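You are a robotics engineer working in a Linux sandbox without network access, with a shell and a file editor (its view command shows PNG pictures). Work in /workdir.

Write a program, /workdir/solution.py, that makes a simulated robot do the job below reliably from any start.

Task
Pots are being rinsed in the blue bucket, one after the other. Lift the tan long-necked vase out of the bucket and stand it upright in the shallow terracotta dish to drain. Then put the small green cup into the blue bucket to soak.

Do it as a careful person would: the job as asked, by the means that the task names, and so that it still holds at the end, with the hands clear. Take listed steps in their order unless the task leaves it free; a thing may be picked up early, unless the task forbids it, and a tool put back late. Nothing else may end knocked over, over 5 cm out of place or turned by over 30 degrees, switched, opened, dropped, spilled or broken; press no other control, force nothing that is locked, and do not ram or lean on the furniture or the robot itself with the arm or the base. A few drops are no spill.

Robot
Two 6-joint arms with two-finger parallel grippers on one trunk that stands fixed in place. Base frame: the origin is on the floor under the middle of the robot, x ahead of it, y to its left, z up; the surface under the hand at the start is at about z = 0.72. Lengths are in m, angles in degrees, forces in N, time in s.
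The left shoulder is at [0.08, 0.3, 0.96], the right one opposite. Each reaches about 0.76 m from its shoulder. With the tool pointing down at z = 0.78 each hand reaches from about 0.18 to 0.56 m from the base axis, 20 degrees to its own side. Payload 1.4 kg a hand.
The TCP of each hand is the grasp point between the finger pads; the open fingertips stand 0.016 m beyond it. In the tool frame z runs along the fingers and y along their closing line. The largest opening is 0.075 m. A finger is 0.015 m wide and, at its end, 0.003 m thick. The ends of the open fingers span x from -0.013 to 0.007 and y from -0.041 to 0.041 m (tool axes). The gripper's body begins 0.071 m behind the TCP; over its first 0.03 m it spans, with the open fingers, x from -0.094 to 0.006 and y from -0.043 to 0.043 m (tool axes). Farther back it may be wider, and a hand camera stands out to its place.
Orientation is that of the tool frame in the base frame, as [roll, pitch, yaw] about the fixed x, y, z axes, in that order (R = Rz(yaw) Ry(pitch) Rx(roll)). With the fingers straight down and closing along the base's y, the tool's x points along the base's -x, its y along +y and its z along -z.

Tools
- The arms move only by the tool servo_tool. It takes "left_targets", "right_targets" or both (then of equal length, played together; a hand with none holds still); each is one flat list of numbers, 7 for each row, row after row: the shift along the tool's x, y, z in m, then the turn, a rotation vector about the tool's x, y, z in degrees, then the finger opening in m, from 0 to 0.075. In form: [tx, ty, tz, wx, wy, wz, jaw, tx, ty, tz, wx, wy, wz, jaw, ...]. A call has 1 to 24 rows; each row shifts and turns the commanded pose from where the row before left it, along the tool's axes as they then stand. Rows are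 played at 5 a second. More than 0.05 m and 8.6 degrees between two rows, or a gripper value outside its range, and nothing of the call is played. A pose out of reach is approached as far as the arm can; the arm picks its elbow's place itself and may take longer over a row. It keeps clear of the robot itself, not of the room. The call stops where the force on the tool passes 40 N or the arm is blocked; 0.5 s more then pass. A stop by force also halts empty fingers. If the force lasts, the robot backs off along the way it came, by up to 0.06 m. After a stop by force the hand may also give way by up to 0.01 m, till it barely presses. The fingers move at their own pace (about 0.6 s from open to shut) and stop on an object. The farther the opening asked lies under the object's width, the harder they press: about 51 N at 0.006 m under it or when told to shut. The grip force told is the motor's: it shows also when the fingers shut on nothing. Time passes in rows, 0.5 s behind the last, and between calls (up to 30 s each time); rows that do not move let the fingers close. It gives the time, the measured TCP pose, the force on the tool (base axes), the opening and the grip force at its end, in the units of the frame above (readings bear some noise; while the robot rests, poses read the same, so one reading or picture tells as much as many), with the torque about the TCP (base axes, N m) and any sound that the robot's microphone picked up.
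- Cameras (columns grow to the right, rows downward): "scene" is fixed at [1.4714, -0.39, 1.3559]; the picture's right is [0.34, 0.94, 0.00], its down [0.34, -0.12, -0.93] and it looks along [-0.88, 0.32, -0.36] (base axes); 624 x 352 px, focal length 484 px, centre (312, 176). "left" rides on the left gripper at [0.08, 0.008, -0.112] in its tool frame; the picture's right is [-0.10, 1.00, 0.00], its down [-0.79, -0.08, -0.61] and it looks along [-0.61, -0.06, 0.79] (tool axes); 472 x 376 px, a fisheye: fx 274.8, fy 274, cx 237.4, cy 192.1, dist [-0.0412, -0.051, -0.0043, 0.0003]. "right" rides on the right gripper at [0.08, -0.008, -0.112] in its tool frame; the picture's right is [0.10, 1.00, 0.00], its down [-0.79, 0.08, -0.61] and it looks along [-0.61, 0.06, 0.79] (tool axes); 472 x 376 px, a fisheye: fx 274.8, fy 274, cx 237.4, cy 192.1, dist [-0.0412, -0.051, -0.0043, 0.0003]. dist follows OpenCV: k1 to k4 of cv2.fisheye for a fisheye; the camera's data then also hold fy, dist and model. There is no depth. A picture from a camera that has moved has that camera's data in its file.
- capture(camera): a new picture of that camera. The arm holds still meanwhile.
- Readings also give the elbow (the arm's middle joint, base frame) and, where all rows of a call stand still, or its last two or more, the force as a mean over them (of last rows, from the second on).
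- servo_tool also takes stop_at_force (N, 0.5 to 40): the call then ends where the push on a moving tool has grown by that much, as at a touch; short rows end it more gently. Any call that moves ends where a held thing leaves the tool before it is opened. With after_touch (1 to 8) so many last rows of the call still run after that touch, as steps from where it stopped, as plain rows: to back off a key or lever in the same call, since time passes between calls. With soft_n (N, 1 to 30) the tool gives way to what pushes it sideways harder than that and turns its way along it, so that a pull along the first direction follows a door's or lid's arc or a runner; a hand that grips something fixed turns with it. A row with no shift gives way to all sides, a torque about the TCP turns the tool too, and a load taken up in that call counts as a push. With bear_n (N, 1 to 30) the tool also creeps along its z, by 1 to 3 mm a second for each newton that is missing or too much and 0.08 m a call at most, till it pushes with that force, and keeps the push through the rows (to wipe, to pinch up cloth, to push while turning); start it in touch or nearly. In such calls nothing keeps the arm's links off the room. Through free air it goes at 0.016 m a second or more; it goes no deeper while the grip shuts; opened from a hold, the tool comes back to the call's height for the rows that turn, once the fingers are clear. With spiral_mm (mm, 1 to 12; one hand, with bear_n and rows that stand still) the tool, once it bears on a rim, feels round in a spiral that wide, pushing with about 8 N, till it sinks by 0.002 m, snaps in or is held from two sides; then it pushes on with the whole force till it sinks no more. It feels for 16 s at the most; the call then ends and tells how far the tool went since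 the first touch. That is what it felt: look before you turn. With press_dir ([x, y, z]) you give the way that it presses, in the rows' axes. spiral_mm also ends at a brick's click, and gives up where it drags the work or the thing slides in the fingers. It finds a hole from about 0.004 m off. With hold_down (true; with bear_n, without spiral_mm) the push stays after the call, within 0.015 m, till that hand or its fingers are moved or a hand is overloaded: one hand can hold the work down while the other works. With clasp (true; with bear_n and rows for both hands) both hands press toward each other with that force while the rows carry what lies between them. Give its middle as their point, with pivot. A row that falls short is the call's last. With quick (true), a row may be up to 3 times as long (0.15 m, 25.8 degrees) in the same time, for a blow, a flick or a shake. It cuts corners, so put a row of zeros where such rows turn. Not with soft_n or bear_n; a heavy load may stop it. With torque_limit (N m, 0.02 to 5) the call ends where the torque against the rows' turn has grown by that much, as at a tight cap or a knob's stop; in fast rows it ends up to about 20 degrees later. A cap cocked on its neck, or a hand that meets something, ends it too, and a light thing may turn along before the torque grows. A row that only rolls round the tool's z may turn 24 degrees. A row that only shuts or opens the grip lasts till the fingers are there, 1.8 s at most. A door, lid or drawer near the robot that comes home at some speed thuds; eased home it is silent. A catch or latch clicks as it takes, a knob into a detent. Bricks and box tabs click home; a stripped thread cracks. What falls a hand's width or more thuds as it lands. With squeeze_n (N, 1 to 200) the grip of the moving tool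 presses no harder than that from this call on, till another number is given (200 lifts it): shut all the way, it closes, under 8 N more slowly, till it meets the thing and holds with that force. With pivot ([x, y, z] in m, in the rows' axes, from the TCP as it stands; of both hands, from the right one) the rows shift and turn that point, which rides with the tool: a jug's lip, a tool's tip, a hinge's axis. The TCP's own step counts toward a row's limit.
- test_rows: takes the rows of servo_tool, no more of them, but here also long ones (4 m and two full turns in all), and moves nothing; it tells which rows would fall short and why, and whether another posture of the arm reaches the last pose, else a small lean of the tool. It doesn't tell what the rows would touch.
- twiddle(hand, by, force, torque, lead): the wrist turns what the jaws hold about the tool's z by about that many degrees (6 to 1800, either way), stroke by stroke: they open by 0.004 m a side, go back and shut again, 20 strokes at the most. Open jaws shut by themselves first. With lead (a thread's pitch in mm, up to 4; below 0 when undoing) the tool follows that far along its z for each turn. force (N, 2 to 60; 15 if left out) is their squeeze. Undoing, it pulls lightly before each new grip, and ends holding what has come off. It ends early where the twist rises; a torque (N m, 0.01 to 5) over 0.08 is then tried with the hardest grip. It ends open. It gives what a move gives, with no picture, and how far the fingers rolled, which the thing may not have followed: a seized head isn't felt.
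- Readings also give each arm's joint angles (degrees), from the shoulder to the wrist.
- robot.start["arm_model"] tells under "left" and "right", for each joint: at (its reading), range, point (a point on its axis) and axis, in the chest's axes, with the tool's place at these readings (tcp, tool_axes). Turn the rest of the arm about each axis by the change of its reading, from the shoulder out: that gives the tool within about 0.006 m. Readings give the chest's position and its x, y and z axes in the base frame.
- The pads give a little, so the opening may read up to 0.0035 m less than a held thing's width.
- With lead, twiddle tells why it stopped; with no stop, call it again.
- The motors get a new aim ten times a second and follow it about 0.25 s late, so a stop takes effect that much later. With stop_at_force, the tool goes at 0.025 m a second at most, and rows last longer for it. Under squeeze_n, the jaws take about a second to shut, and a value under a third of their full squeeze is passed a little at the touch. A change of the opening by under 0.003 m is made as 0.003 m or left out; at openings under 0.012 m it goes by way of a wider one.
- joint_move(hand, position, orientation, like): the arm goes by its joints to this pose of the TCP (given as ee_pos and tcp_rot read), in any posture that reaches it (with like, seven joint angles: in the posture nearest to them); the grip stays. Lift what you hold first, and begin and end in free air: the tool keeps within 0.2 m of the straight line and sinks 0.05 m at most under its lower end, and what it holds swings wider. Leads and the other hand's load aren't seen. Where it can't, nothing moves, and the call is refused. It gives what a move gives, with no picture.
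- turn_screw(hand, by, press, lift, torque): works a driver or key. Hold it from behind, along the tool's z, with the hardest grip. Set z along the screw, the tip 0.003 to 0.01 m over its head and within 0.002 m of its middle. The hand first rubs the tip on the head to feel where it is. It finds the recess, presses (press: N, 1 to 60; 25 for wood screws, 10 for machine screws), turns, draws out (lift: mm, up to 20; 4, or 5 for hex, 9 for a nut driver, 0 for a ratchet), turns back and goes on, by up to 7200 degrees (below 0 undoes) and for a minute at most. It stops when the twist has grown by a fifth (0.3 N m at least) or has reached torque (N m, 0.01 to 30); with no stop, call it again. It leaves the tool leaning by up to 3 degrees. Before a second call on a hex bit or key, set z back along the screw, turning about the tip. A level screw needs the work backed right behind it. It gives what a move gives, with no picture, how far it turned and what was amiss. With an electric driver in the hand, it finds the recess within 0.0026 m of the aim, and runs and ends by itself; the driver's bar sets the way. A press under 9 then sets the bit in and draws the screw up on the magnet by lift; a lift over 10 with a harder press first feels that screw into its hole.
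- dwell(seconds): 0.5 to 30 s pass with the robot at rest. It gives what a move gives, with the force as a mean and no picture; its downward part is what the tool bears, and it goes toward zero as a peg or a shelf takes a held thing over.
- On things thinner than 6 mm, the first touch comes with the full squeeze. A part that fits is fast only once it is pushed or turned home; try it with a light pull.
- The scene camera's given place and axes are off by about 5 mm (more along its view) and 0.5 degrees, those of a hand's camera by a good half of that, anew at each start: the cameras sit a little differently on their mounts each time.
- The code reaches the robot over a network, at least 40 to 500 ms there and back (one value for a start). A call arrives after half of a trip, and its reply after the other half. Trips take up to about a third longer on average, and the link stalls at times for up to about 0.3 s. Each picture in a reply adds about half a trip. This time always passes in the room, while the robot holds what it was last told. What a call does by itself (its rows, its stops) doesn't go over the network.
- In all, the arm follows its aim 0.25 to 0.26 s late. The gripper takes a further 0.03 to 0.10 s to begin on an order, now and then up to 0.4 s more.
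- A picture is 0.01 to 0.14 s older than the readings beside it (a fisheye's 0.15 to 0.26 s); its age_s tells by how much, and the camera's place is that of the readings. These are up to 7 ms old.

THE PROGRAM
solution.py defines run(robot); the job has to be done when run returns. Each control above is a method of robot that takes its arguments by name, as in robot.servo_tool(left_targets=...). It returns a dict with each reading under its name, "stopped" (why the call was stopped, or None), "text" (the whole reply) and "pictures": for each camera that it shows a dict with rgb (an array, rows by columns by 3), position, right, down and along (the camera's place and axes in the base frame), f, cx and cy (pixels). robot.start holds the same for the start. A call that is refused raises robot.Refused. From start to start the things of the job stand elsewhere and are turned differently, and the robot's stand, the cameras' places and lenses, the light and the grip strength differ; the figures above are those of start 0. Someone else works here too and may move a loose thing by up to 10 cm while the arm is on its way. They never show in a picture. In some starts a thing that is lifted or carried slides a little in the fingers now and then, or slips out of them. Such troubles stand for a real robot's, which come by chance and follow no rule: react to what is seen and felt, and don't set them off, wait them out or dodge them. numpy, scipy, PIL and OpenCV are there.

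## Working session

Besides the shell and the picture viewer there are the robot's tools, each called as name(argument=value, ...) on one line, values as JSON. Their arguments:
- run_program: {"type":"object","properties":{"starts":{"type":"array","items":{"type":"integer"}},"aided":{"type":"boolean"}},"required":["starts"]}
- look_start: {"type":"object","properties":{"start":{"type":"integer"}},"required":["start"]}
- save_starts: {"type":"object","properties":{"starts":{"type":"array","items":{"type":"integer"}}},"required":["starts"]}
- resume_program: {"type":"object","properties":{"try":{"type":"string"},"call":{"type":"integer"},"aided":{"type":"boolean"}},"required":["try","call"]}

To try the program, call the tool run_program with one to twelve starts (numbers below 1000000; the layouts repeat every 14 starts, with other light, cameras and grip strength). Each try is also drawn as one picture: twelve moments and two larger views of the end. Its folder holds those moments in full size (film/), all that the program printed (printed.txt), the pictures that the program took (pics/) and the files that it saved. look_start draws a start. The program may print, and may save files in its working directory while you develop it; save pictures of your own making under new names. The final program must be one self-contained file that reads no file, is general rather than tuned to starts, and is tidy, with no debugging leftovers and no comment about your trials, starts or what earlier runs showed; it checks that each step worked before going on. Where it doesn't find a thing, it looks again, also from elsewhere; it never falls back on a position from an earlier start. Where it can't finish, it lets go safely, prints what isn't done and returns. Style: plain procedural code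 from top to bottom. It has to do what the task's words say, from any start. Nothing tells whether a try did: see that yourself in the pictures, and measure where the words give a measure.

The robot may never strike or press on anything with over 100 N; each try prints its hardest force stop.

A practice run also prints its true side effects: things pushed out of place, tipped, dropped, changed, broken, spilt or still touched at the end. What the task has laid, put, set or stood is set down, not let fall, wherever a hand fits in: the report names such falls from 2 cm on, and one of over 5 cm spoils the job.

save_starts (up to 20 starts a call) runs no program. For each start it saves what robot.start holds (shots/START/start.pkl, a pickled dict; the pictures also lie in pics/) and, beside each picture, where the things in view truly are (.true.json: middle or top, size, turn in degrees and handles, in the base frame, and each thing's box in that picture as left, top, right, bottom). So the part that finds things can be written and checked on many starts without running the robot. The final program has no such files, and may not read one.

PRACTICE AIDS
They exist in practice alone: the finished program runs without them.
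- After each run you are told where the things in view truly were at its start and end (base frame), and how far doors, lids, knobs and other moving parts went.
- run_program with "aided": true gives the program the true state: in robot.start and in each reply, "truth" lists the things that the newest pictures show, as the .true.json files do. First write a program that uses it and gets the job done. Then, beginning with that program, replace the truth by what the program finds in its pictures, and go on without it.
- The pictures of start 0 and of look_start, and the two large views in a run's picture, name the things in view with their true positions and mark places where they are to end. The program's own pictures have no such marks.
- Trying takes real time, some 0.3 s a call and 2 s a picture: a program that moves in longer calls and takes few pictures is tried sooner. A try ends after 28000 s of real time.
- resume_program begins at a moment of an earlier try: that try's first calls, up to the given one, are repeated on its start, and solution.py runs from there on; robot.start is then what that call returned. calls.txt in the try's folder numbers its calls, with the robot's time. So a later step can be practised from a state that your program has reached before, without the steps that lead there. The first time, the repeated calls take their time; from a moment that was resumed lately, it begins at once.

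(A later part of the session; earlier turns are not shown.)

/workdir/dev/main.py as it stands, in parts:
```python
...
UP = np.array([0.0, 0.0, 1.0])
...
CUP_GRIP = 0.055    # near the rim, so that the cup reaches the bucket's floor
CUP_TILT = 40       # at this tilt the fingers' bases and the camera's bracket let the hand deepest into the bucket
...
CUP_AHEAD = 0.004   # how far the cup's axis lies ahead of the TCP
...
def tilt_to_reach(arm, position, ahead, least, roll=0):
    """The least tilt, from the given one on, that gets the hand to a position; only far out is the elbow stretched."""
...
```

```bash
cd /workdir && sed -n 420,896p dev/main.py
```

```text
def set_jaw(arm, opening):
    if opening != arm["jaw"]:
        arm["jaw"] = opening
        play(arm, [[0] * 6] * 4)


def travel(arm, position, stance):
    """Takes the empty hand to a pose, crossing the table at a height that is clear of the things."""
    if apart(position, arm["position"]) > 0.04:
        for place, place_stance in ((arm["position"], arm["stance"]), (position, stance)):
            if place[2] < CLEAR - 0.02:
                move(arm, at_height(place, CLEAR), place_stance)
    settle(arm, position, stance, 0.008)


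def park(arm):
    """Withdraws the hand upward and toward its own side."""
    ahead = unit(np.array([1.0, 0.3 * np.sign(arm["base"][1]), 0.0]))
    travel(arm, at_height(arm["base"] + 0.25 * ahead, CLEAR + 0.02), (ahead, 35))


def view(arm, place, swerve=0, back=0.13, roll=0):
    """Takes the empty hand to where its camera looks down on a place; gives the picture."""
    ahead = outward(arm, place, swerve)
    travel(arm, at_height(place - back * ahead, CLEAR), (ahead, 25, roll))
    set_jaw(arm, OPEN)
    return hand_picture(arm)


def locate(arm, look):
    """Looks in the scene camera's picture, then in the hand camera's from several lookouts; gives a fit, or None."""
    seen = look(scene_picture(arm))
    side = np.sign(arm["base"][1])
    for x, y in ((0.6, 0.2), (0.52, 0.0), (0.42, 0.15), (0.45, 0.35), (0.62, 0.35)):
        seen = seen or look(view(arm, np.array([x, side * y, TABLE])))
    if seen is None:
        park(arm)
        seen = look(scene_picture(arm))
    return seen


# ---------------------------------------------------------------- handling

def holds(arm):
    return arm["jaw"] == 0 and arm["opening"] > 0.02


def close_in(arm, foot, look, offset, stance, stages):
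    """Brings the open fingers round a thing stage by stage, looking anew at each; gives its foot, or None.

    The offset leads from the thing's foot to the TCP's goal. A stage tells how far back from the goal and how far over
    it the hand stops, and how much less it tilts there. Where the thing has gone, the hand backs off.
    """
    ahead, tilt, *roll = stance
    stops = [(offset - back * ahead + over * UP, (ahead, tilt - less, *roll)) for back, over, less in stages]
    travel(arm, foot + stops[0][0], stops[0][1])
    set_jaw(arm, OPEN)
    for stage, (stop, stop_stance) in enumerate(stops + [(offset, stance)] * 3):
        if stage > 0:
            settle(arm, foot + stop, stop_stance, 0.005 if stage < len(stops) else 0.003, 0.02)
        seen = look(foot)
        if seen is None or apart(seen, foot) > (0.07 if stage == 0 else 0.025):
            break
        foot = seen
        if np.linalg.norm(foot + offset - arm["position"]) < 0.005:
            return foot
    move(arm, at_height(arm["position"], foot[2] + stops[0][0][2]), arm["stance"], 0.02)
    return None


def grip(arm, thing, foot, axis):
    """Shuts the fingers on a thing, softly at first so as not to jolt it; tells whether it is held."""
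    arm["jaw"] = 0
    for squeeze in (3, 200):
        play(arm, [[0] * 6] * 4, squeeze_n=squeeze)
    if not holds(arm):
        let_go(arm)
        return False
    arm["held"], arm["hang"] = thing, arm["rotation"].T @ np.column_stack([foot - arm["position"], axis])
    arm["source"] = arm["position"] - held_length(arm) * UP, held_length(arm), arm["stance"]
    return True


def held_pose(arm):
    """The foot and the axis of the held thing."""
    foot, axis = (arm["rotation"] @ arm["hang"]).T
    return arm["position"] + foot, axis


def held_length(arm):
    """How far the held thing reaches under the TCP."""
    return arm["position"][2] - surface(arm["held"], *held_pose(arm))[..., 2].min()


def step_over(arm, place, rise, behind, stance):
    """Steps up or down over a place; gives how far the hand fell behind, or None if it was stopped.

    A hand that fell behind in its last step is taking up or shedding a load, and gives way toward or from its
    shoulder. It is led against that, for the vase has only millimetres of room in the bucket.
    """
    goal = at_height(place + GIVE * np.clip(behind, -0.007, 0.007) * outward(arm, place), arm["position"][2] + rise)
    return goal[2] - arm["position"][2] if move(arm, goal, stance, 0.015) else None


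def climb(arm, z, sound=lambda: True):
    """Rises straight up, in short steps till the load is taken, while all is sound; tells whether it got there."""
    start = arm["position"]
    rise = behind = 0.007
    for _ in range(40):
        if arm["position"][2] > z - 0.004:
            return True
        rise = min(np.clip(2.5 * (rise - behind), 0.007, 0.025), z - arm["position"][2])
        behind = step_over(arm, start, rise, behind, arm["stance"])
        if behind is None or (arm["position"][2] > start[2] + 0.02 and not sound()):
            break
    return False


def lift(arm, watch, most_slide):
    """Lifts the held thing higher than the bucket's rim, watching it; stops where it slides too far or is lost."""
    ground, length, _ = arm["source"]

    def sound():
        if holds(arm):
            watch(arm)
        return holds(arm) and held_length(arm) < length + most_slide

    return all(climb(arm, ground[2] + CARRY + held_length(arm), sound) for _ in range(2))


def lower(arm, position, stance):
    """Lowers the hand toward a position until it is borne from below; gives how far above that was, or None."""
    behind = 0
    for _ in range(45):
        if not holds(arm):
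            break
        sink = np.clip(0.6 * (arm["position"][2] - position[2] - 0.01), 0.005, 0.025)
        behind = step_over(arm, position, -sink, behind, stance)
        if behind is None or (-behind > 0.6 * sink and arm["aim"][0][2] < arm["position"][2] - 0.004):
            return arm["position"][2] - position[2] if holds(arm) else None
    return None


def let_go(arm):
    """Opens the fingers, which hold nothing or a thing that stands, and takes them off it upward."""
    set_jaw(arm, OPEN)
    move(arm, arm["position"] + 0.09 * UP - 0.04 * arm["stance"][0], arm["stance"], 0.02)


def put_back(arm):
    """Sets the held thing down where it was taken from."""
    ground, _, stance = arm["source"]
    if apart(ground, arm["position"]) > 0.025:
        high = ground + (CARRY + held_length(arm)) * UP
        climb(arm, high[2])
        settle(arm, high, stance, pace=0.02)
    lower(arm, ground + held_length(arm) * UP, stance)
    let_go(arm)


# ---------------------------------------------------------------- the vase

def grasp_vase(arm, vase, axis, stance, height):
    """Takes the vase, which is to lie along an axis, by its neck at a height; tells whether it is held."""
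    def look(foot):
        pic = hand_picture(arm)
        neck = find(pic, NECK, foot, 0.04, axis) or find_vase(pic, foot)
        if neck is None or angle_between(neck["axis"], axis) > MOST_LEAN:
            return None
        middle = neck["foot"] + NECK_MIDDLE * neck["axis"]
        bucket = axis is UP and fit(pic, likeness(pic, BUCKET), BUCKET, middle - NECK_MIDDLE * UP, UP)
        if bucket:
            # The pads force the vase upright between them: only on the bucket's axis does it then keep off the wall.
            across = arm["rotation"][:, 1]
            aside = np.clip((bucket["foot"] + RIM_HEIGHT * bucket["axis"] - middle) @ across, -0.007, 0.007)
            middle = level_by(arm, dict(bucket, foot=middle + aside * across))
        return middle - NECK_MIDDLE * axis

    foot = vase["foot"] + NECK_MIDDLE * (vase["axis"] - axis)
    foot = close_in(arm, foot, look, NECK_MIDDLE * axis, stance, [(0.09, 0.085, 15), (0.05, 0.02, 0)])
    if foot is None:
        return False
    # Farther down the bucket hides the neck, and only narrowed fingers keep off its rim.
    set_jaw(arm, 0.06)
    settle(arm, foot + height * axis, stance, 0.0015, 0.02)
    return grip(arm, VASE, foot, axis)


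def right_vase(arm, vase, swerve):
    """Takes a vase that leans in the bucket, turns it upright about its belly and lets it stand."""
    ahead = outward(arm, vase["foot"], swerve)
    tilt = round((angle_between(vase["axis"], ahead) + 20) / 2)
    if grasp_vase(arm, vase, vase["axis"], (ahead, tilt, roll_across(vase["axis"], ahead, tilt)), NECK_MIDDLE):
        foot, axis = held_pose(arm)
        belly, upright = foot + BELLY * axis, turn_between(axis, UP)
        along = upright @ arm["rotation"][:, 2]
        stance = unit(at_height(along, 0)), round(angle_between(along, -UP))
        settle(arm, belly + upright @ (arm["position"] - belly), stance, pace=0.01)
        let_go(arm)


def watch_vase(arm):
    """Measures anew at what height the vase is held, for it may slide; an unclear picture changes nothing."""
    pic = hand_picture(arm)
    like, usable = likeness(pic, VASE), pic["usable"] * (likeness(pic, BUCKET) < 0.5)
    foot, axis = held_pose(arm)
    gripped = foot + ((arm["position"] - foot) @ axis) * axis
    aside = np.outer(np.linspace(-0.004, 0.004, 5), arm["rotation"][:, 1])

    def match(height):
        points, normals = contour(UPPER_VASE, gripped - height * axis, axis, pic["position"])
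        inner, outer = (project(pic, aside[:, None] + points + side * 0.003 * normals) for side in (-1, 1))
        in_view = sample(usable, inner) * sample(usable, outer)
        return np.sum(in_view * (sample(like, inner) - sample(like, outer) - 0.5), 1).max()

    heights = np.arange(VASE_GRIP - 0.015, VASE_GRIP + 0.066, 0.002)
    matches = np.array([match(height) for height in heights])
    height = heights[matches.argmax()]
    if matches.max() > matches[np.abs(heights - height) > 0.011].max() + 8:
        arm["hang"][:, 0] = (gripped - height * axis - arm["position"]) @ arm["rotation"]


def stand_vase(arm, dish, dish_in_scene):
    """Carries the lifted vase over the dish, following it if it is moved, and lowers it; tells whether it stands."""
    ground, _, (_, tilt) = arm["source"]
    floor = ground[2] + DISH["floor"] - BUCKET["floor"]
    for over in (CARRY, 0.065):
        for _ in range(3):
            settle(arm, at_height(dish, floor + over + held_length(arm)), (outward(arm, dish), tilt), 0.008, 0.02)
            if not holds(arm):
                return False
            watch_vase(arm)
            pic = scene_picture(arm)
            hide(pic, surface(VASE, *held_pose(arm), girth=1.4))
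            seen = dish_in_scene and find(pic, DISH, dish_in_scene["foot"])
            if not seen or apart(seen["foot"], dish_in_scene["foot"]) < 0.015:
                break
            dish, dish_in_scene = dish + seen["foot"] - dish_in_scene["foot"], seen
    short = lower(arm, at_height(dish, floor + held_length(arm)), (outward(arm, dish), tilt))
    return short is not None and short < 0.015


def vase_in_dish(arm, place):
    """Looks whether the vase stands upright on the floor of the dish at a place."""
    pic = view(arm, place)
    neck = find(pic, NECK, at_height(place, TABLE + DISH["floor"]), 0.05)
    if neck is None:
        return False
    hide(pic, surface(VASE, neck["foot"], neck["axis"]))
    dish = find(pic, DISH, at_height(place, TABLE))
    if dish is None:
        return False
    aside = np.cross(neck["foot"] + NECK_MIDDLE * neck["axis"] - dish["foot"], dish["axis"])
    return np.linalg.norm(aside) < 0.035 and angle_between(neck["axis"], dish["axis"]) < MOST_LEAN


def drain_vase(arm):
    """Lifts the vase out of the bucket and stands it in the dish; tells whether it stands there."""
    for swerve in SWERVES:
        dish, vase = locate(arm, lambda pic: find(pic, DISH)), locate(arm, find_vase)
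        if dish is None or vase is None:
            return False
        dish = find(view(arm, dish["foot"], swerve), DISH, at_height(dish["foot"], TABLE))
        if dish is None:
            continue
        dish = level_by(arm, dish)
        dish_in_scene = find(scene_picture(arm), DISH, at_height(dish, TABLE), 0.07)
        vase = find_vase(view(arm, vase["foot"], swerve, 0.1), at_height(vase["foot"], TABLE))
        if vase is None:
            continue
        if angle_between(vase["axis"], UP) > MOST_LEAN:
            right_vase(arm, vase, swerve)
            continue
        # The tilt has to stay the same all the way, for the vase to stay upright.
        ahead = outward(arm, vase["foot"], swerve)
        tilt = max(tilt_to_reach(arm, at_height(place, TABLE + 0.38), facing, VASE_TILT)
                   for place, facing in ((vase["foot"], ahead), (dish, outward(arm, dish))))
        if not grasp_vase(arm, vase, UP, (ahead, tilt), VASE_GRIP):
            continue
        lifted = lift(arm, watch_vase, 0.025)
        if not (lifted and stand_vase(arm, dish, dish_in_scene)) and holds(arm):
            put_back(arm)
            continue
        place = arm["position"]
        let_go(arm)
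        if lifted and vase_in_dish(arm, place):
            return True
    return False


# ---------------------------------------------------------------- the cup

def hand_points(rotation):
    """Points all through the open hand with its camera, from the TCP, in base axes."""
    return np.vstack([*gripper_parts(OPEN), CAMERA]) @ rotation.T


def standing_grips(arm, foot):
    """Offsets, stances and stages for taking the standing cup near its rim, from several sides."""
    for degrees in range(-60, 61, 10):
        ahead = outward(arm, foot, degrees)
        offset = CUP_GRIP * UP - CUP_AHEAD * ahead
        yield offset, (ahead, tilt_to_reach(arm, foot + offset, ahead, CUP_TILT)), [(0.07, 0.135, 10), (0.015, 0.045, 0)]


def lying_grips(arm, foot, axis):
    """The same for the lying cup: across its girth, or else by its ends, wherever the table lets the hand low enough."""
    middle = CUP_HEIGHT / 2 * axis
    square = np.cross(UP, axis) * np.sign(np.cross(UP, axis) @ outward(arm, foot))
    for ahead in [square] + [outward(arm, foot, degrees) for degrees in range(-60, 61, 10)]:
        tilt = LYING_TILT
        for _ in range(3):
            roll = 0 if ahead is square else roll_across(axis, ahead, tilt)
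            tilt = tilt_to_reach(arm, foot + middle, ahead, LYING_TILT, roll)
        rotation = attitude(ahead, tilt, roll)
        over = max(0.008 if ahead is square else 0.004, -hand_points(rotation)[:, 2].min() - 0.021)
        if over < 0.012 and angle_between(ahead, outward(arm, foot)) < 61:
            # Taken toward its far end, it will hang low and in the middle of the bucket.
            shift = 0.006 * ahead if ahead is square else -0.007 * np.sign(axis @ rotation[:, 0]) * axis
            stages = [(way * np.sin(np.radians(tilt)), way * np.cos(np.radians(tilt)), 0) for way in (0.15, 0.055)]
            yield middle + shift + over * UP, (ahead, tilt, roll), stages


def best_grip(arm, grips, cup, bucket, swerve):
    """Of the grips that keep the hand off the bucket, the one with most room, depth and view; None if there is none."""
    best, most_merit = None, -np.inf
    for offset, stance, stages in grips:
        way = np.linspace(0 * UP, stages[0][1] * UP - stages[0][0] * stance[0], 6)
        hand = (hand_points(attitude(*stance))[:, None] + cup + offset + way).reshape(-1, 3)
        gap = np.maximum(np.linalg.norm((hand - bucket)[:, :2], axis=1) - RIM_RADIUS, hand[:, 2] - TABLE - RIM_HEIGHT)
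        view_tilt = tilt_to_reach(arm, cup + offset + way[-1], stance[0], CUP_TILT, *stance[2:])
        aside = angle_between(stance[0], outward(arm, cup, swerve))
        merit = min(gap.min(), 0.02) - 0.0002 * aside - 0.001 * view_tilt - 2 * offset[2]
        if gap.min() > -0.01 and merit > most_merit:
            best, most_merit = (offset, stance, stages), merit
    return best


def grasp_cup(arm, cup, bucket, swerve):
    """Takes the cup, standing or lying, from a side where the hand keeps off the bucket; tells whether it is held."""
    overview = view(arm, cup, swerve)
    found, beside = find_cup(overview), find(overview, BUCKET, bucket)
    if found is None:
        return False
    standing = found["axis"][2] > 0.7
    cup, axis = (level_by(arm, found), UP) if standing else (found["foot"], unit(at_height(found["axis"], 0)))
    if beside:
        bucket = cup + beside["foot"] - found["foot"]

    def look(foot):
        pic = hand_picture(arm)
        seen = find(pic, CUP, foot, 0.03, axis)
        if seen is None or seen["edge"] < 0.55 or angle_between(seen["axis"], axis) > 15:
            return None
        return level_by(arm, seen) if standing else seen["foot"] + CUP_HEIGHT / 2 * (seen["axis"] - axis)

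    plan = best_grip(arm, standing_grips(arm, cup) if standing else lying_grips(arm, cup, axis), cup, bucket, swerve)
    foot = plan and close_in(arm, cup, look, *plan)
    return foot is not None and grip(arm, CUP, foot, axis)


def watch_cup(arm):
    """Measures anew how the held cup hangs, for it may slide; gives the picture, with the cup masked."""
    pic = hand_picture(arm)
    foot, axis = held_pose(arm)
    like = likeness(pic, CUP)
    seen = best_fit(fit(pic, like, CUP, foot - slide * UP, axis) for slide in (0, 0.012, 0.024))
    if seen:
        arm["hang"] = arm["rotation"].T @ np.column_stack([seen["foot"] - arm["position"], seen["axis"]])
    hide(pic, surface(CUP, *held_pose(arm), girth=1.1))
    return pic


def enter_bucket(arm, bucket):
    """Brings the held cup into the bucket's mouth stage by stage, looking anew at each; gives the bucket, or None."""
    stages = [(0.06, 0.04), (0.0, 0.025), (0.0, -0.035)]
    stage = 0
    for _ in range(10):
        back, over = stages[stage]
        ahead = outward(arm, bucket)
        position = bucket + (IN_BUCKET - back) * ahead + (RIM_HEIGHT + over + max(held_length(arm), CUP_GRIP)) * UP
        if stage == 0:
            climb(arm, min(position[2], arm["position"][2] + 0.08))
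        settle(arm, position, (ahead, CUP_TILT), 0.008, 0.03)
        seen = holds(arm) and find(watch_cup(arm), BUCKET, bucket)
        if not seen:
            return None
        # The held cup lies midway between the fingers: what it seems to lie aside is the camera's error.
        seen = level_by(arm, seen) - (arm["hang"][1] @ [1, CUP_HEIGHT / 2]) * arm["rotation"][:, 1]
        moved, bucket = apart(seen, bucket), seen
        if moved > (0.04, 0.02, 0.02)[stage]:
            stage = 0
        elif stage == len(stages) - 1:
            return bucket
        else:
            stage += 1
    return None


def sink_cup(arm, bucket):
    """Sets the held cup down in the bucket and takes the hand out; it keeps the cup where it gets no depth."""
    for most_short in (0.022, 0.025, 0.035):
        bucket = enter_bucket(arm, bucket)
        if bucket is None:
            break
        ahead = outward(arm, bucket)
        place = bucket + IN_BUCKET * ahead + (BUCKET["floor"] + max(held_length(arm), CUP_GRIP)) * UP
        short = lower(arm, place, (ahead, CUP_TILT))
        if short is not None and short < most_short:
            set_jaw(arm, min(arm["opening"] + 0.006, OPEN))
        climb(arm, bucket[2] + RIM_HEIGHT + 0.04)
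        if not holds(arm):
            break


def cup_in_bucket(arm, place):
    """Looks into the bucket at a place for the cup's colour; rolled aside, the camera looks down more steeply."""
    for back, roll in ((0.05, 70), (0.02, 70), (0.03, -70)):
        pic = view(arm, place, 0, back, roll)
        bucket = find(pic, BUCKET, at_height(place, TABLE))
        if bucket:
            inside = project(pic, surface(BUCKET, bucket["foot"], bucket["axis"], girth=0.45)[:10])
            if sample(likeness(pic, CUP) * pic["usable"], inside).mean() > 0.05:
                return True
    return False


def soak_cup(arm):
    """Puts the cup into the bucket; tells whether it is seen there."""
    for swerve in SWERVES:
        bucket = locate(arm, lambda pic: find(pic, BUCKET))
        if bucket is None:
            return False
        bucket, cup = bucket["foot"], locate(arm, find_cup)
        if cup is None or apart(cup["foot"], bucket) < RIM_RADIUS:
            return cup_in_bucket(arm, bucket)
        if grasp_cup(arm, cup["foot"], bucket, swerve) and lift(arm, watch_cup, 0.011):
            sink_cup(arm, bucket)
            if not holds(arm) and cup_in_bucket(arm, bucket):
                return True
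        if holds(arm):
            put_back(arm)
        park(arm)
    return False


# ---------------------------------------------------------------- the job

def new_arm(robot, name):
    start = robot.start
    model = start["arm_model"][name]
    base, shoulder, _, elbow, wrist = np.array(model["point"][:5])
    arm = {"robot": robot, "name": name, "jaw": OPEN, "slant": np.eye(3), "stance": (np.array([1.0, 0.0, 0.0]), 0),
           "base": at_height(base, shoulder[2]) + start["chest position"], "shoulder_out": apart(shoulder, base),
           "length": np.linalg.norm(elbow - shoulder) + np.linalg.norm(wrist - elbow),
           "wrist": np.array(model["tool_axes"]) @ (wrist - model["tcp"])}
    take_readings(arm, start)
    arm["aim"] = arm["position"], arm["rotation"]
    pic = prepare(start["pictures"][name], 0)
    arm["midline"] = midline(pic, arm)
    for part in gripper_parts(arm["opening"]):
        hide(pic, part @ arm["rotation"].T + arm["position"])
    arm["white"] = table_colour(pic)
    arm["scene_white"] = table_colour(prepare(start["pictures"]["scene"], 0))
    return arm


def run(robot):
    left, right = new_arm(robot, "left"), new_arm(robot, "right")
    drained = drain_vase(left)
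    park(left)
    if not drained:
        print("Not done: the vase is not standing in the dish, and the cup is not in the bucket.")
        return
    soaked = soak_cup(right)
    park(right)
    print("Done." if soaked else "Not done: the vase stands in the dish, but the cup is not seen in the bucket.")
```

```bash
cd /workdir && python - <<'E'
import re
p='dev/main.py'
s=open(p).read()
s=s.replace('''        offset = CUP_GRIP * UP - CUP_AHEAD * ahead
        yield offset, (ahead, tilt_to_reach(arm, foot + offset, ahead, CUP_TILT)), [(0.07, 0.135, 10), (0.015, 0.045, 0)]
''','''        offset = CUP_GRIP * UP - CUP_AHEAD * ahead
        tilt = tilt_to_reach(arm, foot + offset, ahead, CUP_TILT)
        yield offset, (ahead, tilt), [(0.07, 0.135, 10), (0.015, 0.045, 0)]
''')
s=s.replace('"""The same for the lying cup: across its girth, or else by its ends, wherever the table lets the hand low enough."""','"""The same for the lying cup: across its girth, or else by its ends, where the table lets the hand low enough."""')
open(p,'w').write(s)
import ast
t=ast.parse(s)
names=[n.name for n in t.body if isinstance(n,ast.FunctionDef)]
for n in t.body:
    if isinstance(n,ast.Assign):
        for x in ast.walk(n.targets[0]):
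            if isinstance(x,ast.Name): names.append(x.id)
for n in names:
    c=len(re.findall(r'\b'+n+r'\b',s))
    if c<2: print('unused',n)
# unused locals
for f in ast.walk(t):
    if isinstance(f,ast.FunctionDef):
        st={x.id for x in ast.walk(f) if isinstance(x,ast.Name) and isinstance(x.ctx,ast.Store)}|{a.arg for a in f.args.args}
        ld={x.id for x in ast.walk(f) if isinstance(x,ast.Name) and isinstance(x.ctx,ast.Load)}
        u=st-ld-{'_'}
        if u: print(f.name,u)
E
awk 'length>120 {print FILENAME": "FNR": "length}' dev/main.py; python -m pyflakes dev/main.py 2>&1 | head; cp dev/main.py dev/main_v9.py; cp dev/main.py solution.py; md5sum solution.py; python -c "import solution"
```

```text
unused run
python3.13: No module named pyflakes
490d0ff156e0c30ed3094d73d8d2d6a9  solution.py
```

run_program(starts=[99,100,101,102,103,104,105,106,107,108,109,110])

```text
start 99: the program ran to its end; ended at 240 s after 151 calls; force stops 0; side effects: none; picture: runs/064_start99/film.png
truly, at the start (base frame, m): long-necked vase middle [0.45, -0.001, 0.829], turned -90.0 degrees; terracotta dish middle [0.416, 0.343, 0.74], turned -22.0 degrees; green cup middle [0.641, -0.112, 0.751], turned -72.0 degrees; small slop tub middle [0.45, 0.001, 0.795], turned -90.0 degrees; wooden rib middle [0.433, -0.418, 0.723], turned -90.0 degrees; wooden modeling stick middle [0.595, -0.409, 0.724], turned -85.0 degrees; rubber kidney rib middle [0.629, -0.251, 0.723], turned -110.0 degrees; water pail middle [0.678, 0.358, 0.907], turned -90.0 degrees; banding wheel head middle [0.73, -0.439, 0.796], turned to -0.0 degrees (shut 0.0, open 360.0); throwing sponge middle [0.63, -0.04, 0.732]; wheel speed knob middle [0.672, 0.565, 0.836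], turned to 0.0 degrees (shut 0.0, open 200.0); banding wheel middle [0.73, -0.439, 0.749], turned -90.0 degrees; small porcelain lump middle [0.75, 0.101, 0.75]; wheel direction switch middle [0.653, 0.647, 0.828], turned to 14.0 degrees (shut 14.0, open -14.0)
truly, at the end (base frame, m): long-necked vase middle [0.414, 0.348, 0.831], turned -45.0 degrees; terracotta dish middle [0.416, 0.343, 0.74], turned -22.0 degrees; small slop tub middle [0.449, 0.001, 0.795], turned -87.0 degrees; wooden rib middle [0.433, -0.418, 0.723], turned -90.0 degrees; water pail middle [0.678, 0.358, 0.907], turned -90.0 degrees; wooden modeling stick middle [0.595, -0.409, 0.724], turned -85.0 degrees
truly, parts that move: banding wheel head turns from 0 (shut) to 360 (open) degrees: -0 at the start, -0 to -0 on the way, -0 at the end; wheel speed knob turns from 0 (shut) to 200 (open) degrees: 0 at the start, 0 to 0 on the way, 0 at the end; wheel direction switch turns from 14 (shut) to -14 (open) degrees: 14 at the start, 14 to 14 on the way, 14 at the end; wheel power switch turns from 14 (shut) to -14 (open) degrees: 14 at the start, 14 to 14 on the way, 14 at the end
Done.

start 100: the program ran to its end; ended at 193 s after 136 calls; force stops 0; side effects: none; picture: runs/064_start100/film.png
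truly, at the start (base frame, m): long-necked vase middle [0.45, 0.017, 0.829], turned -90.0 degrees; terracotta dish middle [0.404, 0.234, 0.74], turned -30.0 degrees; green cup middle [0.583, -0.138, 0.751], turned -8.0 degrees; small slop tub middle [0.45, 0.019, 0.795], turned -90.0 degrees; wooden rib middle [0.433, -0.4, 0.723], turned -90.0 degrees; wooden modeling stick middle [0.595, -0.391, 0.724], turned -85.0 degrees; water pail middle [0.678, 0.358, 0.907], turned -90.0 degrees; rubber kidney rib middle [0.629, -0.233, 0.723], turned -110.0 degrees; banding wheel head middle [0.73, -0.421, 0.796], turned to -0.0 degrees (shut 0.0, open 360.0); wheel speed knob middle [0.672, 0.565, 0.836], turned to 0.0 degrees (shut 0.0, open 200.0); throwing sponge middle [0.63, -0.04, 0.732]; banding wheel middle [0.73, -0.421, 0.749], turned -90.0 degrees; small porcelain lump middle [0.75, 0.101, 0.75]; wheel direction switch middle [0.653, 0.647, 0.828], turned to 14.0 degrees (shut 14.0, open -14.0)
truly, at the end (base frame, m): long-necked vase middle [0.399, 0.24, 0.831], turned -60.0 degrees; terracotta dish middle [0.404, 0.234, 0.74], turned -29.0 degrees; small slop tub middle [0.451, 0.02, 0.795], turned -90.0 degrees; wooden rib middle [0.433, -0.4, 0.723], turned -90.0 degrees; water pail middle [0.678, 0.358, 0.907], turned -90.0 degrees; wooden modeling stick middle [0.595, -0.391, 0.724], turned -85.0 degrees
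truly, parts that move: banding wheel head turns from 0 (shut) to 360 (open) degrees: -0 at the start, -0 to -0 on the way, -0 at the end; wheel speed knob turns from 0 (shut) to 200 (open) degrees: 0 at the start, 0 to 0 on the way, 0 at the end; wheel direction switch turns from 14 (shut) to -14 (open) degrees: 14 at the start, 14 to 14 on the way, 14 at the end
Done.

start 101: the program ran to its end; ended at 287 s after 185 calls; force stops 0; side effects: none; picture: runs/064_start101/film.png
truly, at the start (base frame, m): long-necked vase middle [0.55, 0.07, 0.829], turned -90.0 degrees; terracotta dish middle [0.606, 0.384, 0.74], turned 15.0 degrees; green cup middle [0.651, -0.124, 0.751], turned 56.0 degrees; small slop tub middle [0.55, 0.072, 0.795], turned -90.0 degrees; wooden rib middle [0.533, -0.347, 0.723], turned -90.0 degrees; wooden modeling stick middle [0.695, -0.338, 0.724], turned -85.0 degrees; rubber kidney rib middle [0.729, -0.18, 0.723], turned -110.0 degrees; water pail middle [0.778, 0.408, 0.907], turned -90.0 degrees; banding wheel head middle [0.83, -0.368, 0.796], turned to -0.0 degrees (shut 0.0, open 360.0)
truly, at the end (base frame, m): long-necked vase middle [0.609, 0.383, 0.831], turned -63.0 degrees; terracotta dish middle [0.606, 0.384, 0.74], turned 15.0 degrees; small slop tub middle [0.546, 0.069, 0.795], turned -92.0 degrees; wooden rib middle [0.533, -0.347, 0.723], turned -90.0 degrees
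truly, parts that move: banding wheel head turns from 0 (shut) to 360 (open) degrees: -0 at the start, -0 to -0 on the way, -0 at the end; wheel speed knob turns from 0 (shut) to 200 (open) degrees: 0 at the start, 0 to 0 on the way, 0 at the end; wheel direction switch turns from 14 (shut) to -14 (open) degrees: 14 at the start, 14 to 14 on the way, 14 at the end; wheel power switch turns from 14 (shut) to -14 (open) degrees: 14 at the start, 14 to 14 on the way, 14 at the end; mister trigger turns from 0 (shut) to 20 (open) degrees: -0 at the start, -0 to -0 on the way, -0 at the end
Done.

start 102: the program ran to its end; ended at 462 s after 274 calls; force stops 0; side effects: none; picture: runs/064_start102/film.png
truly, at the start (base frame, m): long-necked vase middle [0.55, 0.01, 0.829], turned -90.0 degrees; terracotta dish middle [0.491, 0.226, 0.74], turned -75.0 degrees; green cup middle [0.689, -0.122, 0.751], turned 138.0 degrees; small slop tub middle [0.55, 0.012, 0.795], turned -90.0 degrees; wooden rib middle [0.533, -0.407, 0.723], turned -90.0 degrees; wooden modeling stick middle [0.695, -0.398, 0.724], turned -85.0 degrees; rubber kidney rib middle [0.729, -0.24, 0.723], turned -110.0 degrees; water pail middle [0.778, 0.358, 0.907], turned -90.0 degrees; throwing sponge middle [0.73, -0.04, 0.732]
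truly, at the end (base frame, m): long-necked vase middle [0.491, 0.235, 0.831], turned -71.0 degrees; terracotta dish middle [0.491, 0.226, 0.74], turned -75.0 degrees; small slop tub middle [0.556, 0.014, 0.795], turned -93.0 degrees; wooden rib middle [0.533, -0.407, 0.723], turned -90.0 degrees
truly, parts that move: wheel speed knob turns from 0 (shut) to 200 (open) degrees: 0 at the start, 0 to 0 on the way, 0 at the end; banding wheel head turns from 0 (shut) to 360 (open) degrees: -0 at the start, -0 to -0 on the way, -0 at the end
Done.

start 103: the program ran to its end; ended at 188 s after 136 calls; force stops 0; side effects: none; picture: runs/064_start103/film.png
truly, at the start (base frame, m): long-necked vase middle [0.433, -0.082, 0.829], turned -90.0 degrees; terracotta dish middle [0.481, 0.129, 0.74], turned 19.0 degrees; green cup middle [0.603, -0.163, 0.751], turned -121.0 degrees; small slop tub middle [0.433, -0.08, 0.795], turned -90.0 degrees; wooden rib middle [0.416, -0.499, 0.723], turned -90.0 degrees; rubber kidney rib middle [0.612, -0.332, 0.723], turned -110.0 degrees; wooden modeling stick middle [0.578, -0.49, 0.724], turned -85.0 degrees; water pail middle [0.728, 0.308, 0.907], turned -90.0 degrees; throwing sponge middle [0.68, -0.09, 0.732]; wheel speed knob middle [0.722, 0.515, 0.836], turned to 0.0 degrees (shut 0.0, open 200.0); banding wheel head middle [0.713, -0.52, 0.796], turned to -0.0 degrees (shut 0.0, open 360.0); banding wheel middle [0.713, -0.52, 0.749], turned -90.0 degrees; wheel direction switch middle [0.703, 0.597, 0.828], turned to 14.0 degrees (shut 14.0, open -14.0)
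truly, at the end (base frame, m): long-necked vase middle [0.474, 0.133, 0.831], turned -67.0 degrees; terracotta dish middle [0.481, 0.129, 0.74], turned 19.0 degrees; green cup middle [0.45, -0.071, 0.755], turned -81.0 degrees; small slop tub middle [0.436, -0.079, 0.795], turned -91.0 degrees; wooden rib middle [0.416, -0.499, 0.723], turned -90.0 degrees; wooden modeling stick middle [0.578, -0.49, 0.724], turned -85.0 degrees; rubber kidney rib middle [0.612, -0.332, 0.723], turned -110.0 degrees
truly, parts that move: wheel speed knob turns from 0 (shut) to 200 (open) degrees: 0 at the start, 0 to 0 on the way, 0 at the end; banding wheel head turns from 0 (shut) to 360 (open) degrees: -0 at the start, -0 to -0 on the way, -0 at the end; wheel direction switch turns from 14 (shut) to -14 (open) degrees: 14 at the start, 14 to 14 on the way, 14 at the end
Done.

start 104: the program ran to its end; ended at 310 s after 219 calls; force stops 0; side effects: none; picture: runs/064_start104/film.png
truly, at the start (base frame, m): long-necked vase middle [0.5, 0.01, 0.829], turned -90.0 degrees; terracotta dish middle [0.475, 0.401, 0.74], turned -107.0 degrees; green cup middle [0.604, -0.227, 0.751], turned 82.0 degrees; small slop tub middle [0.5, 0.012, 0.795], turned -90.0 degrees; wooden rib middle [0.483, -0.407, 0.723], turned -90.0 degrees; wooden modeling stick middle [0.645, -0.398, 0.724], turned -85.0 degrees; rubber kidney rib middle [0.679, -0.24, 0.723], turned -110.0 degrees; water pail middle [0.728, 0.358, 0.907], turned -90.0 degrees; throwing sponge middle [0.68, -0.04, 0.732]; banding wheel head middle [0.78, -0.428, 0.796], turned to -0.0 degrees (shut 0.0, open 360.0); wheel speed knob middle [0.722, 0.565, 0.836], turned to 0.0 degrees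 (shut 0.0, open 200.0); banding wheel middle [0.78, -0.428, 0.749], turned -90.0 degrees
truly, at the end (base frame, m): long-necked vase middle [0.479, 0.396, 0.831], turned -38.0 degrees; terracotta dish middle [0.475, 0.401, 0.74], turned -107.0 degrees; green cup middle [0.517, 0.025, 0.755], turned 104.0 degrees; small slop tub middle [0.503, 0.016, 0.795], turned -90.0 degrees; wooden rib middle [0.483, -0.407, 0.723], turned -90.0 degrees; water pail middle [0.728, 0.358, 0.907], turned -90.0 degrees
truly, parts that move: banding wheel head turns from 0 (shut) to 360 (open) degrees: -0 at the start, -0 to -0 on the way, -0 at the end; wheel speed knob turns from 0 (shut) to 200 (open) degrees: 0 at the start, 0 to 0 on the way, 0 at the end; wheel direction switch turns from 14 (shut) to -14 (open) degrees: 14 at the start, 14 to 14 on the way, 14 at the end; wheel power switch turns from 14 (shut) to -14 (open) degrees: 14 at the start, 14 to 14 on the way, 14 at the end; mister trigger turns from 0 (shut) to 20 (open) degrees: -0 at the start, -0 to -0 on the way, -0 at the end
Done.

start 105: the program ran to its end; ended at 165 s after 131 calls; force stops 0; side effects: none; picture: runs/064_start105/film.png
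truly, at the start (base frame, m): long-necked vase middle [0.384, 0.018, 0.829], turned -90.0 degrees; terracotta dish middle [0.414, 0.227, 0.74], turned -80.0 degrees; green cup middle [0.563, -0.106, 0.751], turned 11.0 degrees; small slop tub middle [0.384, 0.02, 0.795], turned -90.0 degrees; wooden rib middle [0.367, -0.399, 0.723], turned -90.0 degrees; wooden modeling stick middle [0.529, -0.39, 0.724], turned -85.0 degrees; rubber kidney rib middle [0.563, -0.232, 0.723], turned -110.0 degrees; water pail middle [0.678, 0.408, 0.907], turned -90.0 degrees; banding wheel head middle [0.664, -0.42, 0.796], turned to -0.0 degrees (shut 0.0, open 360.0); banding wheel middle [0.664, -0.42, 0.749], turned -90.0 degrees; throwing sponge middle [0.63, 0.01, 0.732]; small porcelain lump middle [0.75, 0.151, 0.75]; wheel speed knob middle [0.672, 0.615, 0.836], turned to 0.0 degrees (shut 0.0, open 200.0); mister trigger middle [0.765, -0.517, 0.865], turned to -0.0 degrees (shut 0.0, open 20.0)
truly, at the end (base frame, m): long-necked vase middle [0.411, 0.227, 0.831], turned -59.0 degrees; terracotta dish middle [0.414, 0.227, 0.74], turned -80.0 degrees; small slop tub middle [0.381, 0.016, 0.795], turned -89.0 degrees; wooden rib middle [0.367, -0.399, 0.723], turned -90.0 degrees; wooden modeling stick middle [0.529, -0.39, 0.724], turned -85.0 degrees; water pail middle [0.678, 0.408, 0.907], turned -90.0 degrees; rubber kidney rib middle [0.563, -0.232, 0.723], turned -110.0 degrees; banding wheel head middle [0.664, -0.42, 0.796], turned to -0.0 degrees (shut 0.0, open 360.0)
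truly, parts that move: banding wheel head turns from 0 (shut) to 360 (open) degrees: -0 at the start, -0 to -0 on the way, -0 at the end; wheel speed knob turns from 0 (shut) to 200 (open) degrees: 0 at the start, 0 to 0 on the way, 0 at the end; mister trigger turns from 0 (shut) to 20 (open) degrees: -0 at the start, -0 to -0 on the way, -0 at the end
Done.

start 106: the program ran to its end; ended at 433 s after 293 calls; force stops 0; side effects: spilled 48 ml or g; slop tub was pushed out of place; something was spilt; picture: runs/064_start106/film.png
truly, at the start (base frame, m): long-necked vase middle [0.441, -0.032, 0.829], turned -90.0 degrees; terracotta dish middle [0.465, 0.188, 0.74], turned -29.0 degrees; green cup middle [0.68, -0.141, 0.751], turned 72.0 degrees; small slop tub middle [0.441, -0.03, 0.795], turned -90.0 degrees; wooden rib middle [0.424, -0.449, 0.723], turned -90.0 degrees; rubber kidney rib middle [0.62, -0.282, 0.723], turned -110.0 degrees; wooden modeling stick middle [0.586, -0.44, 0.724], turned -85.0 degrees; water pail middle [0.728, 0.358, 0.907], turned -90.0 degrees; banding wheel head middle [0.721, -0.47, 0.796], turned to -0.0 degrees (shut 0.0, open 360.0); banding wheel middle [0.721, -0.47, 0.749], turned -90.0 degrees; throwing sponge middle [0.68, -0.04, 0.732]; wheel speed knob middle [0.722, 0.565, 0.836], turned to 0.0 degrees (shut 0.0, open 200.0)
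truly, at the end (base frame, m): long-necked vase middle [0.466, 0.174, 0.831], turned -93.0 degrees; terracotta dish middle [0.465, 0.188, 0.74], turned -29.0 degrees; small slop tub middle [0.521, -0.06, 0.795], turned -86.0 degrees; wooden rib middle [0.424, -0.449, 0.723], turned -90.0 degrees; wooden modeling stick middle [0.586, -0.44, 0.724], turned -85.0 degrees; rubber kidney rib middle [0.62, -0.282, 0.723], turned -110.0 degrees; water pail middle [0.728, 0.358, 0.907], turned -90.0 degrees
truly, parts that move: banding wheel head turns from 0 (shut) to 360 (open) degrees: -0 at the start, -0 to -0 on the way, -0 at the end; wheel speed knob turns from 0 (shut) to 200 (open) degrees: 0 at the start, 0 to 0 on the way, 0 at the end; mister trigger turns from 0 (shut) to 20 (open) degrees: -0 at the start, -0 to -0 on the way, -0 at the end; clay scale tare button slides from 0 (shut) to 2 (open) mm: -0 at the start, -0 to -0 on the way, -0 at the end
Done.

start 107: the program ran to its end; ended at 182 s after 144 calls; force stops 0; side effects: none; picture: runs/064_start107/film.png
truly, at the start (base frame, m): long-necked vase middle [0.442, -0.032, 0.829], turned -90.0 degrees; terracotta dish middle [0.571, 0.198, 0.74], turned -57.0 degrees; green cup middle [0.612, -0.182, 0.751], turned 45.0 degrees; small slop tub middle [0.442, -0.03, 0.795], turned -90.0 degrees; wooden rib middle [0.425, -0.449, 0.723], turned -90.0 degrees; rubber kidney rib middle [0.621, -0.282, 0.723], turned -110.0 degrees; wooden modeling stick middle [0.587, -0.44, 0.724], turned -85.0 degrees; water pail middle [0.728, 0.358, 0.907], turned -90.0 degrees; banding wheel head middle [0.722, -0.47, 0.796], turned to -0.0 degrees (shut 0.0, open 360.0); banding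 wheel middle [0.722, -0.47, 0.749], turned -90.0 degrees; throwing sponge middle [0.68, -0.04, 0.732]; wheel speed knob middle [0.722, 0.565, 0.836], turned to 0.0 degrees (shut 0.0, open 200.0)
truly, at the end (base frame, m): long-necked vase middle [0.56, 0.194, 0.831], turned -61.0 degrees; terracotta dish middle [0.571, 0.198, 0.74], turned -57.0 degrees; green cup middle [0.457, -0.022, 0.755], turned 65.0 degrees; small slop tub middle [0.444, -0.028, 0.795], turned -91.0 degrees; wooden rib middle [0.425, -0.449, 0.723], turned -90.0 degrees; wooden modeling stick middle [0.587, -0.44, 0.724], turned -85.0 degrees
truly, parts that move: banding wheel head turns from 0 (shut) to 360 (open) degrees: -0 at the start, -0 to -0 on the way, -0 at the end; wheel speed knob turns from 0 (shut) to 200 (open) degrees: 0 at the start, 0 to 0 on the way, 0 at the end; mister trigger turns from 0 (shut) to 20 (open) degrees: -0 at the start, -0 to -0 on the way, -0 at the end
Done.

start 108: the program ran to its end; ended at 255 s after 178 calls; force stops 0; side effects: none; picture: runs/064_start108/film.png
truly, at the start (base frame, m): long-necked vase middle [0.416, -0.032, 0.829], turned -90.0 degrees; terracotta dish middle [0.499, 0.264, 0.74], turned -53.0 degrees; green cup middle [0.564, -0.145, 0.751], turned 74.0 degrees; small slop tub middle [0.416, -0.03, 0.795], turned -90.0 degrees; wooden rib middle [0.399, -0.449, 0.723], turned -90.0 degrees; rubber kidney rib middle [0.595, -0.282, 0.723], turned -110.0 degrees; wooden modeling stick middle [0.561, -0.44, 0.724], turned -85.0 degrees; water pail middle [0.678, 0.358, 0.907], turned -90.0 degrees; banding wheel head middle [0.696, -0.47, 0.796], turned to -0.0 degrees (shut 0.0, open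 360.0); banding wheel middle [0.696, -0.47, 0.749], turned -90.0 degrees; throwing sponge middle [0.63, -0.04, 0.732]; wheel speed knob middle [0.672, 0.565, 0.836], turned to 0.0 degrees (shut 0.0, open 200.0); small porcelain lump middle [0.75, 0.101, 0.75]; wheel direction switch middle [0.653, 0.647, 0.828], turned to 14.0 degrees (shut 14.0, open -14.0)
truly, at the end (base frame, m): long-necked vase middle [0.49, 0.262, 0.831], turned -53.0 degrees; terracotta dish middle [0.499, 0.264, 0.74], turned -53.0 degrees; small slop tub middle [0.418, -0.03, 0.795], turned -92.0 degrees; wooden rib middle [0.399, -0.449, 0.723], turned -90.0 degrees; wooden modeling stick middle [0.561, -0.44, 0.724], turned -85.0 degrees; water pail middle [0.678, 0.358, 0.907], turned -90.0 degrees; rubber kidney rib middle [0.595, -0.282, 0.723], turned -110.0 degrees
truly, parts that move: banding wheel head turns from 0 (shut) to 360 (open) degrees: -0 at the start, -0 to -0 on the way, -0 at the end; wheel speed knob turns from 0 (shut) to 200 (open) degrees: 0 at the start, 0 to 0 on the way, 0 at the end; wheel direction switch turns from 14 (shut) to -14 (open) degrees: 14 at the start, 14 to 14 on the way, 14 at the end; mister trigger turns from 0 (shut) to 20 (open) degrees: -0 at the start, -0 to -0 on the way, -0 at the end
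Done.

start 109: the program ran to its end; ended at 177 s after 137 calls; force stops 0; side effects: none; picture: runs/064_start109/film.png
truly, at the start (base frame, m): long-necked vase middle [0.45, -0.035, 0.829], turned -90.0 degrees; terracotta dish middle [0.489, 0.305, 0.74], turned 57.0 degrees; green cup middle [0.568, -0.155, 0.751], turned -172.0 degrees; small slop tub middle [0.45, -0.033, 0.795], turned -90.0 degrees; wooden rib middle [0.433, -0.452, 0.723], turned -90.0 degrees; rubber kidney rib middle [0.629, -0.285, 0.723], turned -110.0 degrees; water pail middle [0.678, 0.308, 0.907], turned -90.0 degrees; wooden modeling stick middle [0.595, -0.443, 0.724], turned -85.0 degrees; throwing sponge middle [0.63, -0.09, 0.732]; wheel speed knob middle [0.672, 0.515, 0.836], turned to 0.0 degrees (shut 0.0, open 200.0); banding wheel head middle [0.73, -0.473, 0.796], turned to -0.0 degrees (shut 0.0, open 360.0); wheel direction switch middle [0.653, 0.597, 0.828], turned to 14.0 degrees (shut 14.0, open -14.0); banding wheel middle [0.73, -0.473, 0.749], turned -90.0 degrees; wheel power switch middle [0.638, 0.656, 0.828], turned to 14.0 degrees (shut 14.0, open -14.0)
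truly, at the end (base frame, m): long-necked vase middle [0.485, 0.3, 0.831], turned -48.0 degrees; terracotta dish middle [0.489, 0.305, 0.74], turned 57.0 degrees; small slop tub middle [0.454, -0.032, 0.795], turned -90.0 degrees; wooden rib middle [0.433, -0.452, 0.723], turned -90.0 degrees; water pail middle [0.678, 0.308, 0.907], turned -90.0 degrees; wooden modeling stick middle [0.595, -0.443, 0.724], turned -85.0 degrees; wheel speed knob middle [0.672, 0.515, 0.836], turned to 0.0 degrees (shut 0.0, open 200.0)
truly, parts that move: wheel speed knob turns from 0 (shut) to 200 (open) degrees: 0 at the start, 0 to 0 on the way, 0 at the end; banding wheel head turns from 0 (shut) to 360 (open) degrees: -0 at the start, -0 to -0 on the way, -0 at the end; wheel direction switch turns from 14 (shut) to -14 (open) degrees: 14 at the start, 14 to 14 on the way, 14 at the end; wheel power switch turns from 14 (shut) to -14 (open) degrees: 14 at the start, 14 to 14 on the way, 14 at the end
Done.

start 110: the program ran to its end; ended at 204 s after 156 calls; force stops 0; side effects: none; picture: runs/064_start110/film.png
truly, at the start (base frame, m): long-necked vase middle [0.5, 0.02, 0.829], turned -90.0 degrees; terracotta dish middle [0.519, 0.24, 0.74], turned -163.0 degrees; green cup middle [0.609, -0.227, 0.751], turned 95.0 degrees; small slop tub middle [0.5, 0.022, 0.795], turned -90.0 degrees; wooden rib middle [0.483, -0.397, 0.723], turned -90.0 degrees; wooden modeling stick middle [0.645, -0.388, 0.724], turned -85.0 degrees; rubber kidney rib middle [0.679, -0.23, 0.723], turned -110.0 degrees; water pail middle [0.728, 0.358, 0.907], turned -90.0 degrees; banding wheel head middle [0.78, -0.418, 0.796], turned to -0.0 degrees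 (shut 0.0, open 360.0); throwing sponge middle [0.68, -0.04, 0.732]; wheel speed knob middle [0.722, 0.565, 0.836], turned to 0.0 degrees (shut 0.0, open 200.0); banding wheel middle [0.78, -0.418, 0.749], turned -90.0 degrees
truly, at the end (base frame, m): long-necked vase middle [0.524, 0.236, 0.831], turned -64.0 degrees; terracotta dish middle [0.519, 0.24, 0.74], turned -163.0 degrees; green cup middle [0.523, 0.043, 0.755], turned 112.0 degrees; small slop tub middle [0.502, 0.024, 0.795], turned -90.0 degrees; wooden rib middle [0.483, -0.397, 0.723], turned -90.0 degrees; water pail middle [0.728, 0.358, 0.907], turned -90.0 degrees
truly, parts that move: banding wheel head turns from 0 (shut) to 360 (open) degrees: -0 at the start, -0 to -0 on the way, -0 at the end; wheel speed knob turns from 0 (shut) to 200 (open) degrees: 0 at the start, 0 to 0 on the way, 0 at the end; mister trigger turns from 0 (shut) to 20 (open) degrees: -0 at the start, -0 to -0 on the way, -0 at the end
Done.
```

```bash
cd /workdir && md5sum solution.py dev/main.py && ls runs/064_start106 runs/064_start106/pics | head -120 && cat dev/sheet.py && head -c 1500 runs/064_start106/calls.txt
```

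```text
490d0ff156e0c30ed3094d73d8d2d6a9  solution.py
490d0ff156e0c30ed3094d73d8d2d6a9  dev/main.py
runs/064_start106:
calls.txt
film
film.png
pics
printed.txt
solution.py

runs/064_start106/pics:
000_left.json
000_left.png
000_right.json
000_right.png
000_scene.json
000_scene.png
001_scene.json
001_scene.png
002_scene.json
002_scene.png
006_left.json
006_left.png
007_scene.json
007_scene.png
009_left.json
009_left.png
012_left.json
012_left.png
015_left.json
015_left.png
019_left.json
019_left.png
037_left.json
037_left.png
040_left.json
040_left.png
042_left.json
042_left.png
044_left.json
044_left.png
047_left.json
047_left.png
049_left.json
049_left.png
051_left.json
051_left.png
056_scene.json
056_scene.png
057_scene.json
057_scene.png
060_left.json
060_left.png
061_scene.json
061_scene.png
063_left.json
063_left.png
066_left.json
066_left.png
069_left.json
069_left.png
073_left.json
073_left.png
085_scene.json
085_scene.png
086_scene.json
086_scene.png
089_left.json
089_left.png
090_scene.json
090_scene.png
093_left.json
093_left.png
096_left.json
096_left.png
099_left.json
099_left.png
102_left.json
102_left.png
125_scene.json
125_scene.png
126_scene.json
126_scene.png
129_left.json
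129_left.png
130_scene.json
130_scene.png
132_left.json
132_left.png
134_left.json
134_left.png
138_left.json
138_left.png
141_left.json
141_left.png
160_left.json
160_left.png
165_scene.json
165_scene.png
166_scene.json
166_scene.png
169_left.json
169_left.png
170_scene.json
170_scene.png
172_left.json
172_left.png
175_left.json
175_left.png
179_left.json
179_left.png
182_left.json
182_left.png
184_left.json
184_left.png
200_left.json
200_left.png
203_left.json
203_left.png
205_left.json
205_left.png
207_left.json
import sys,glob,os,cv2,numpy as np
run,a,b,out=sys.argv[1],int(sys.argv[2]),int(sys.argv[3]),sys.argv[4]
fs=[f for f in sorted(glob.glob(run+'/pics/*.png')) if a<=int(os.path.basename(f)[:3])<=b]
ims=[]
for f in fs:
    im=cv2.resize(cv2.imread(f),(330,263)); cv2.putText(im,os.path.basename(f)[:-4],(4,16),0,0.55,(0,255,255),2); ims.append(im)
while len(ims)%4: ims.append(ims[0]*0)
cv2.imwrite(out,np.vstack([np.hstack(ims[i:i+4]) for i in range(0,len(ims),4)]))
print(len(fs))
1 0.3 s capture
2 1.4 s capture
3 5.8 s servo_tool
4 8.1 s servo_tool
5 8.3 s capture
6 8.8 s capture
7 11.6 s servo_tool
8 11.8 s capture
9 15.7 s servo_tool
10 15.9 s capture
11 18.7 s servo_tool
12 19.8 s servo_tool
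13 20.1 s capture
14 22.3 s servo_tool
15 23.4 s servo_tool
16 23.6 s capture
17 25.8 s servo_tool
18 27.2 s servo_tool
19 28.3 s servo_tool
20 31.4 s servo_tool
21 32.9 s servo_tool
22 34.0 s servo_tool
23 35.1 s servo_tool
24 36.2 s servo_tool
25 37.4 s servo_tool
26 38.5 s servo_tool
27 39.6 s servo_tool
28 40.8 s servo_tool
29 42.1 s servo_tool
30 43.2 s servo_tool
31 43.5 s capture
32 45.2 s servo_tool
33 45.4 s capture
34 47.3 s servo_tool
35 47.5 s capture
36 49.4 s servo_tool
37 49.6 s capture
38 51.5 s servo_tool
39 51.7 s capture
40 53.5 s servo_tool
41 53.8 s capture
42 55.6 s servo_tool
43 56.0 s capture
44 58.0 s servo_tool
45 59.9 s servo_tool
46 62.4 s servo_tool
47 62.6 s capture
48 63.9 s capture
49 69.8 s servo_tool
50 70.0 s capture
51 71.0 s capture
52 74.1 s servo_tool
53 74.4 s capture
54 78.9 s servo_tool
55 79.1 s capture
56 81.8 s servo_tool
57 83.0 s servo_tool
58 83.2 s capture
59 85.3 s servo_tool
60 86.4 s servo_tool
61 86.7 s capture
62 88.8 s servo_tool
63 90.0 s servo_tool
64 93.2 s servo_tool
65 94.7 s servo_tool
66 100.0 s servo_tool
67 101.2 s servo_tool
68 102.9 s servo_tool
69 105.4 s servo_tool
70 105.7 s capture
71 106.8 s capture
72 112.8 s servo_tool
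73 113.1 s capture
74 113.9 s capture
75 116.9 s servo_tool
76 118.1 s 
```

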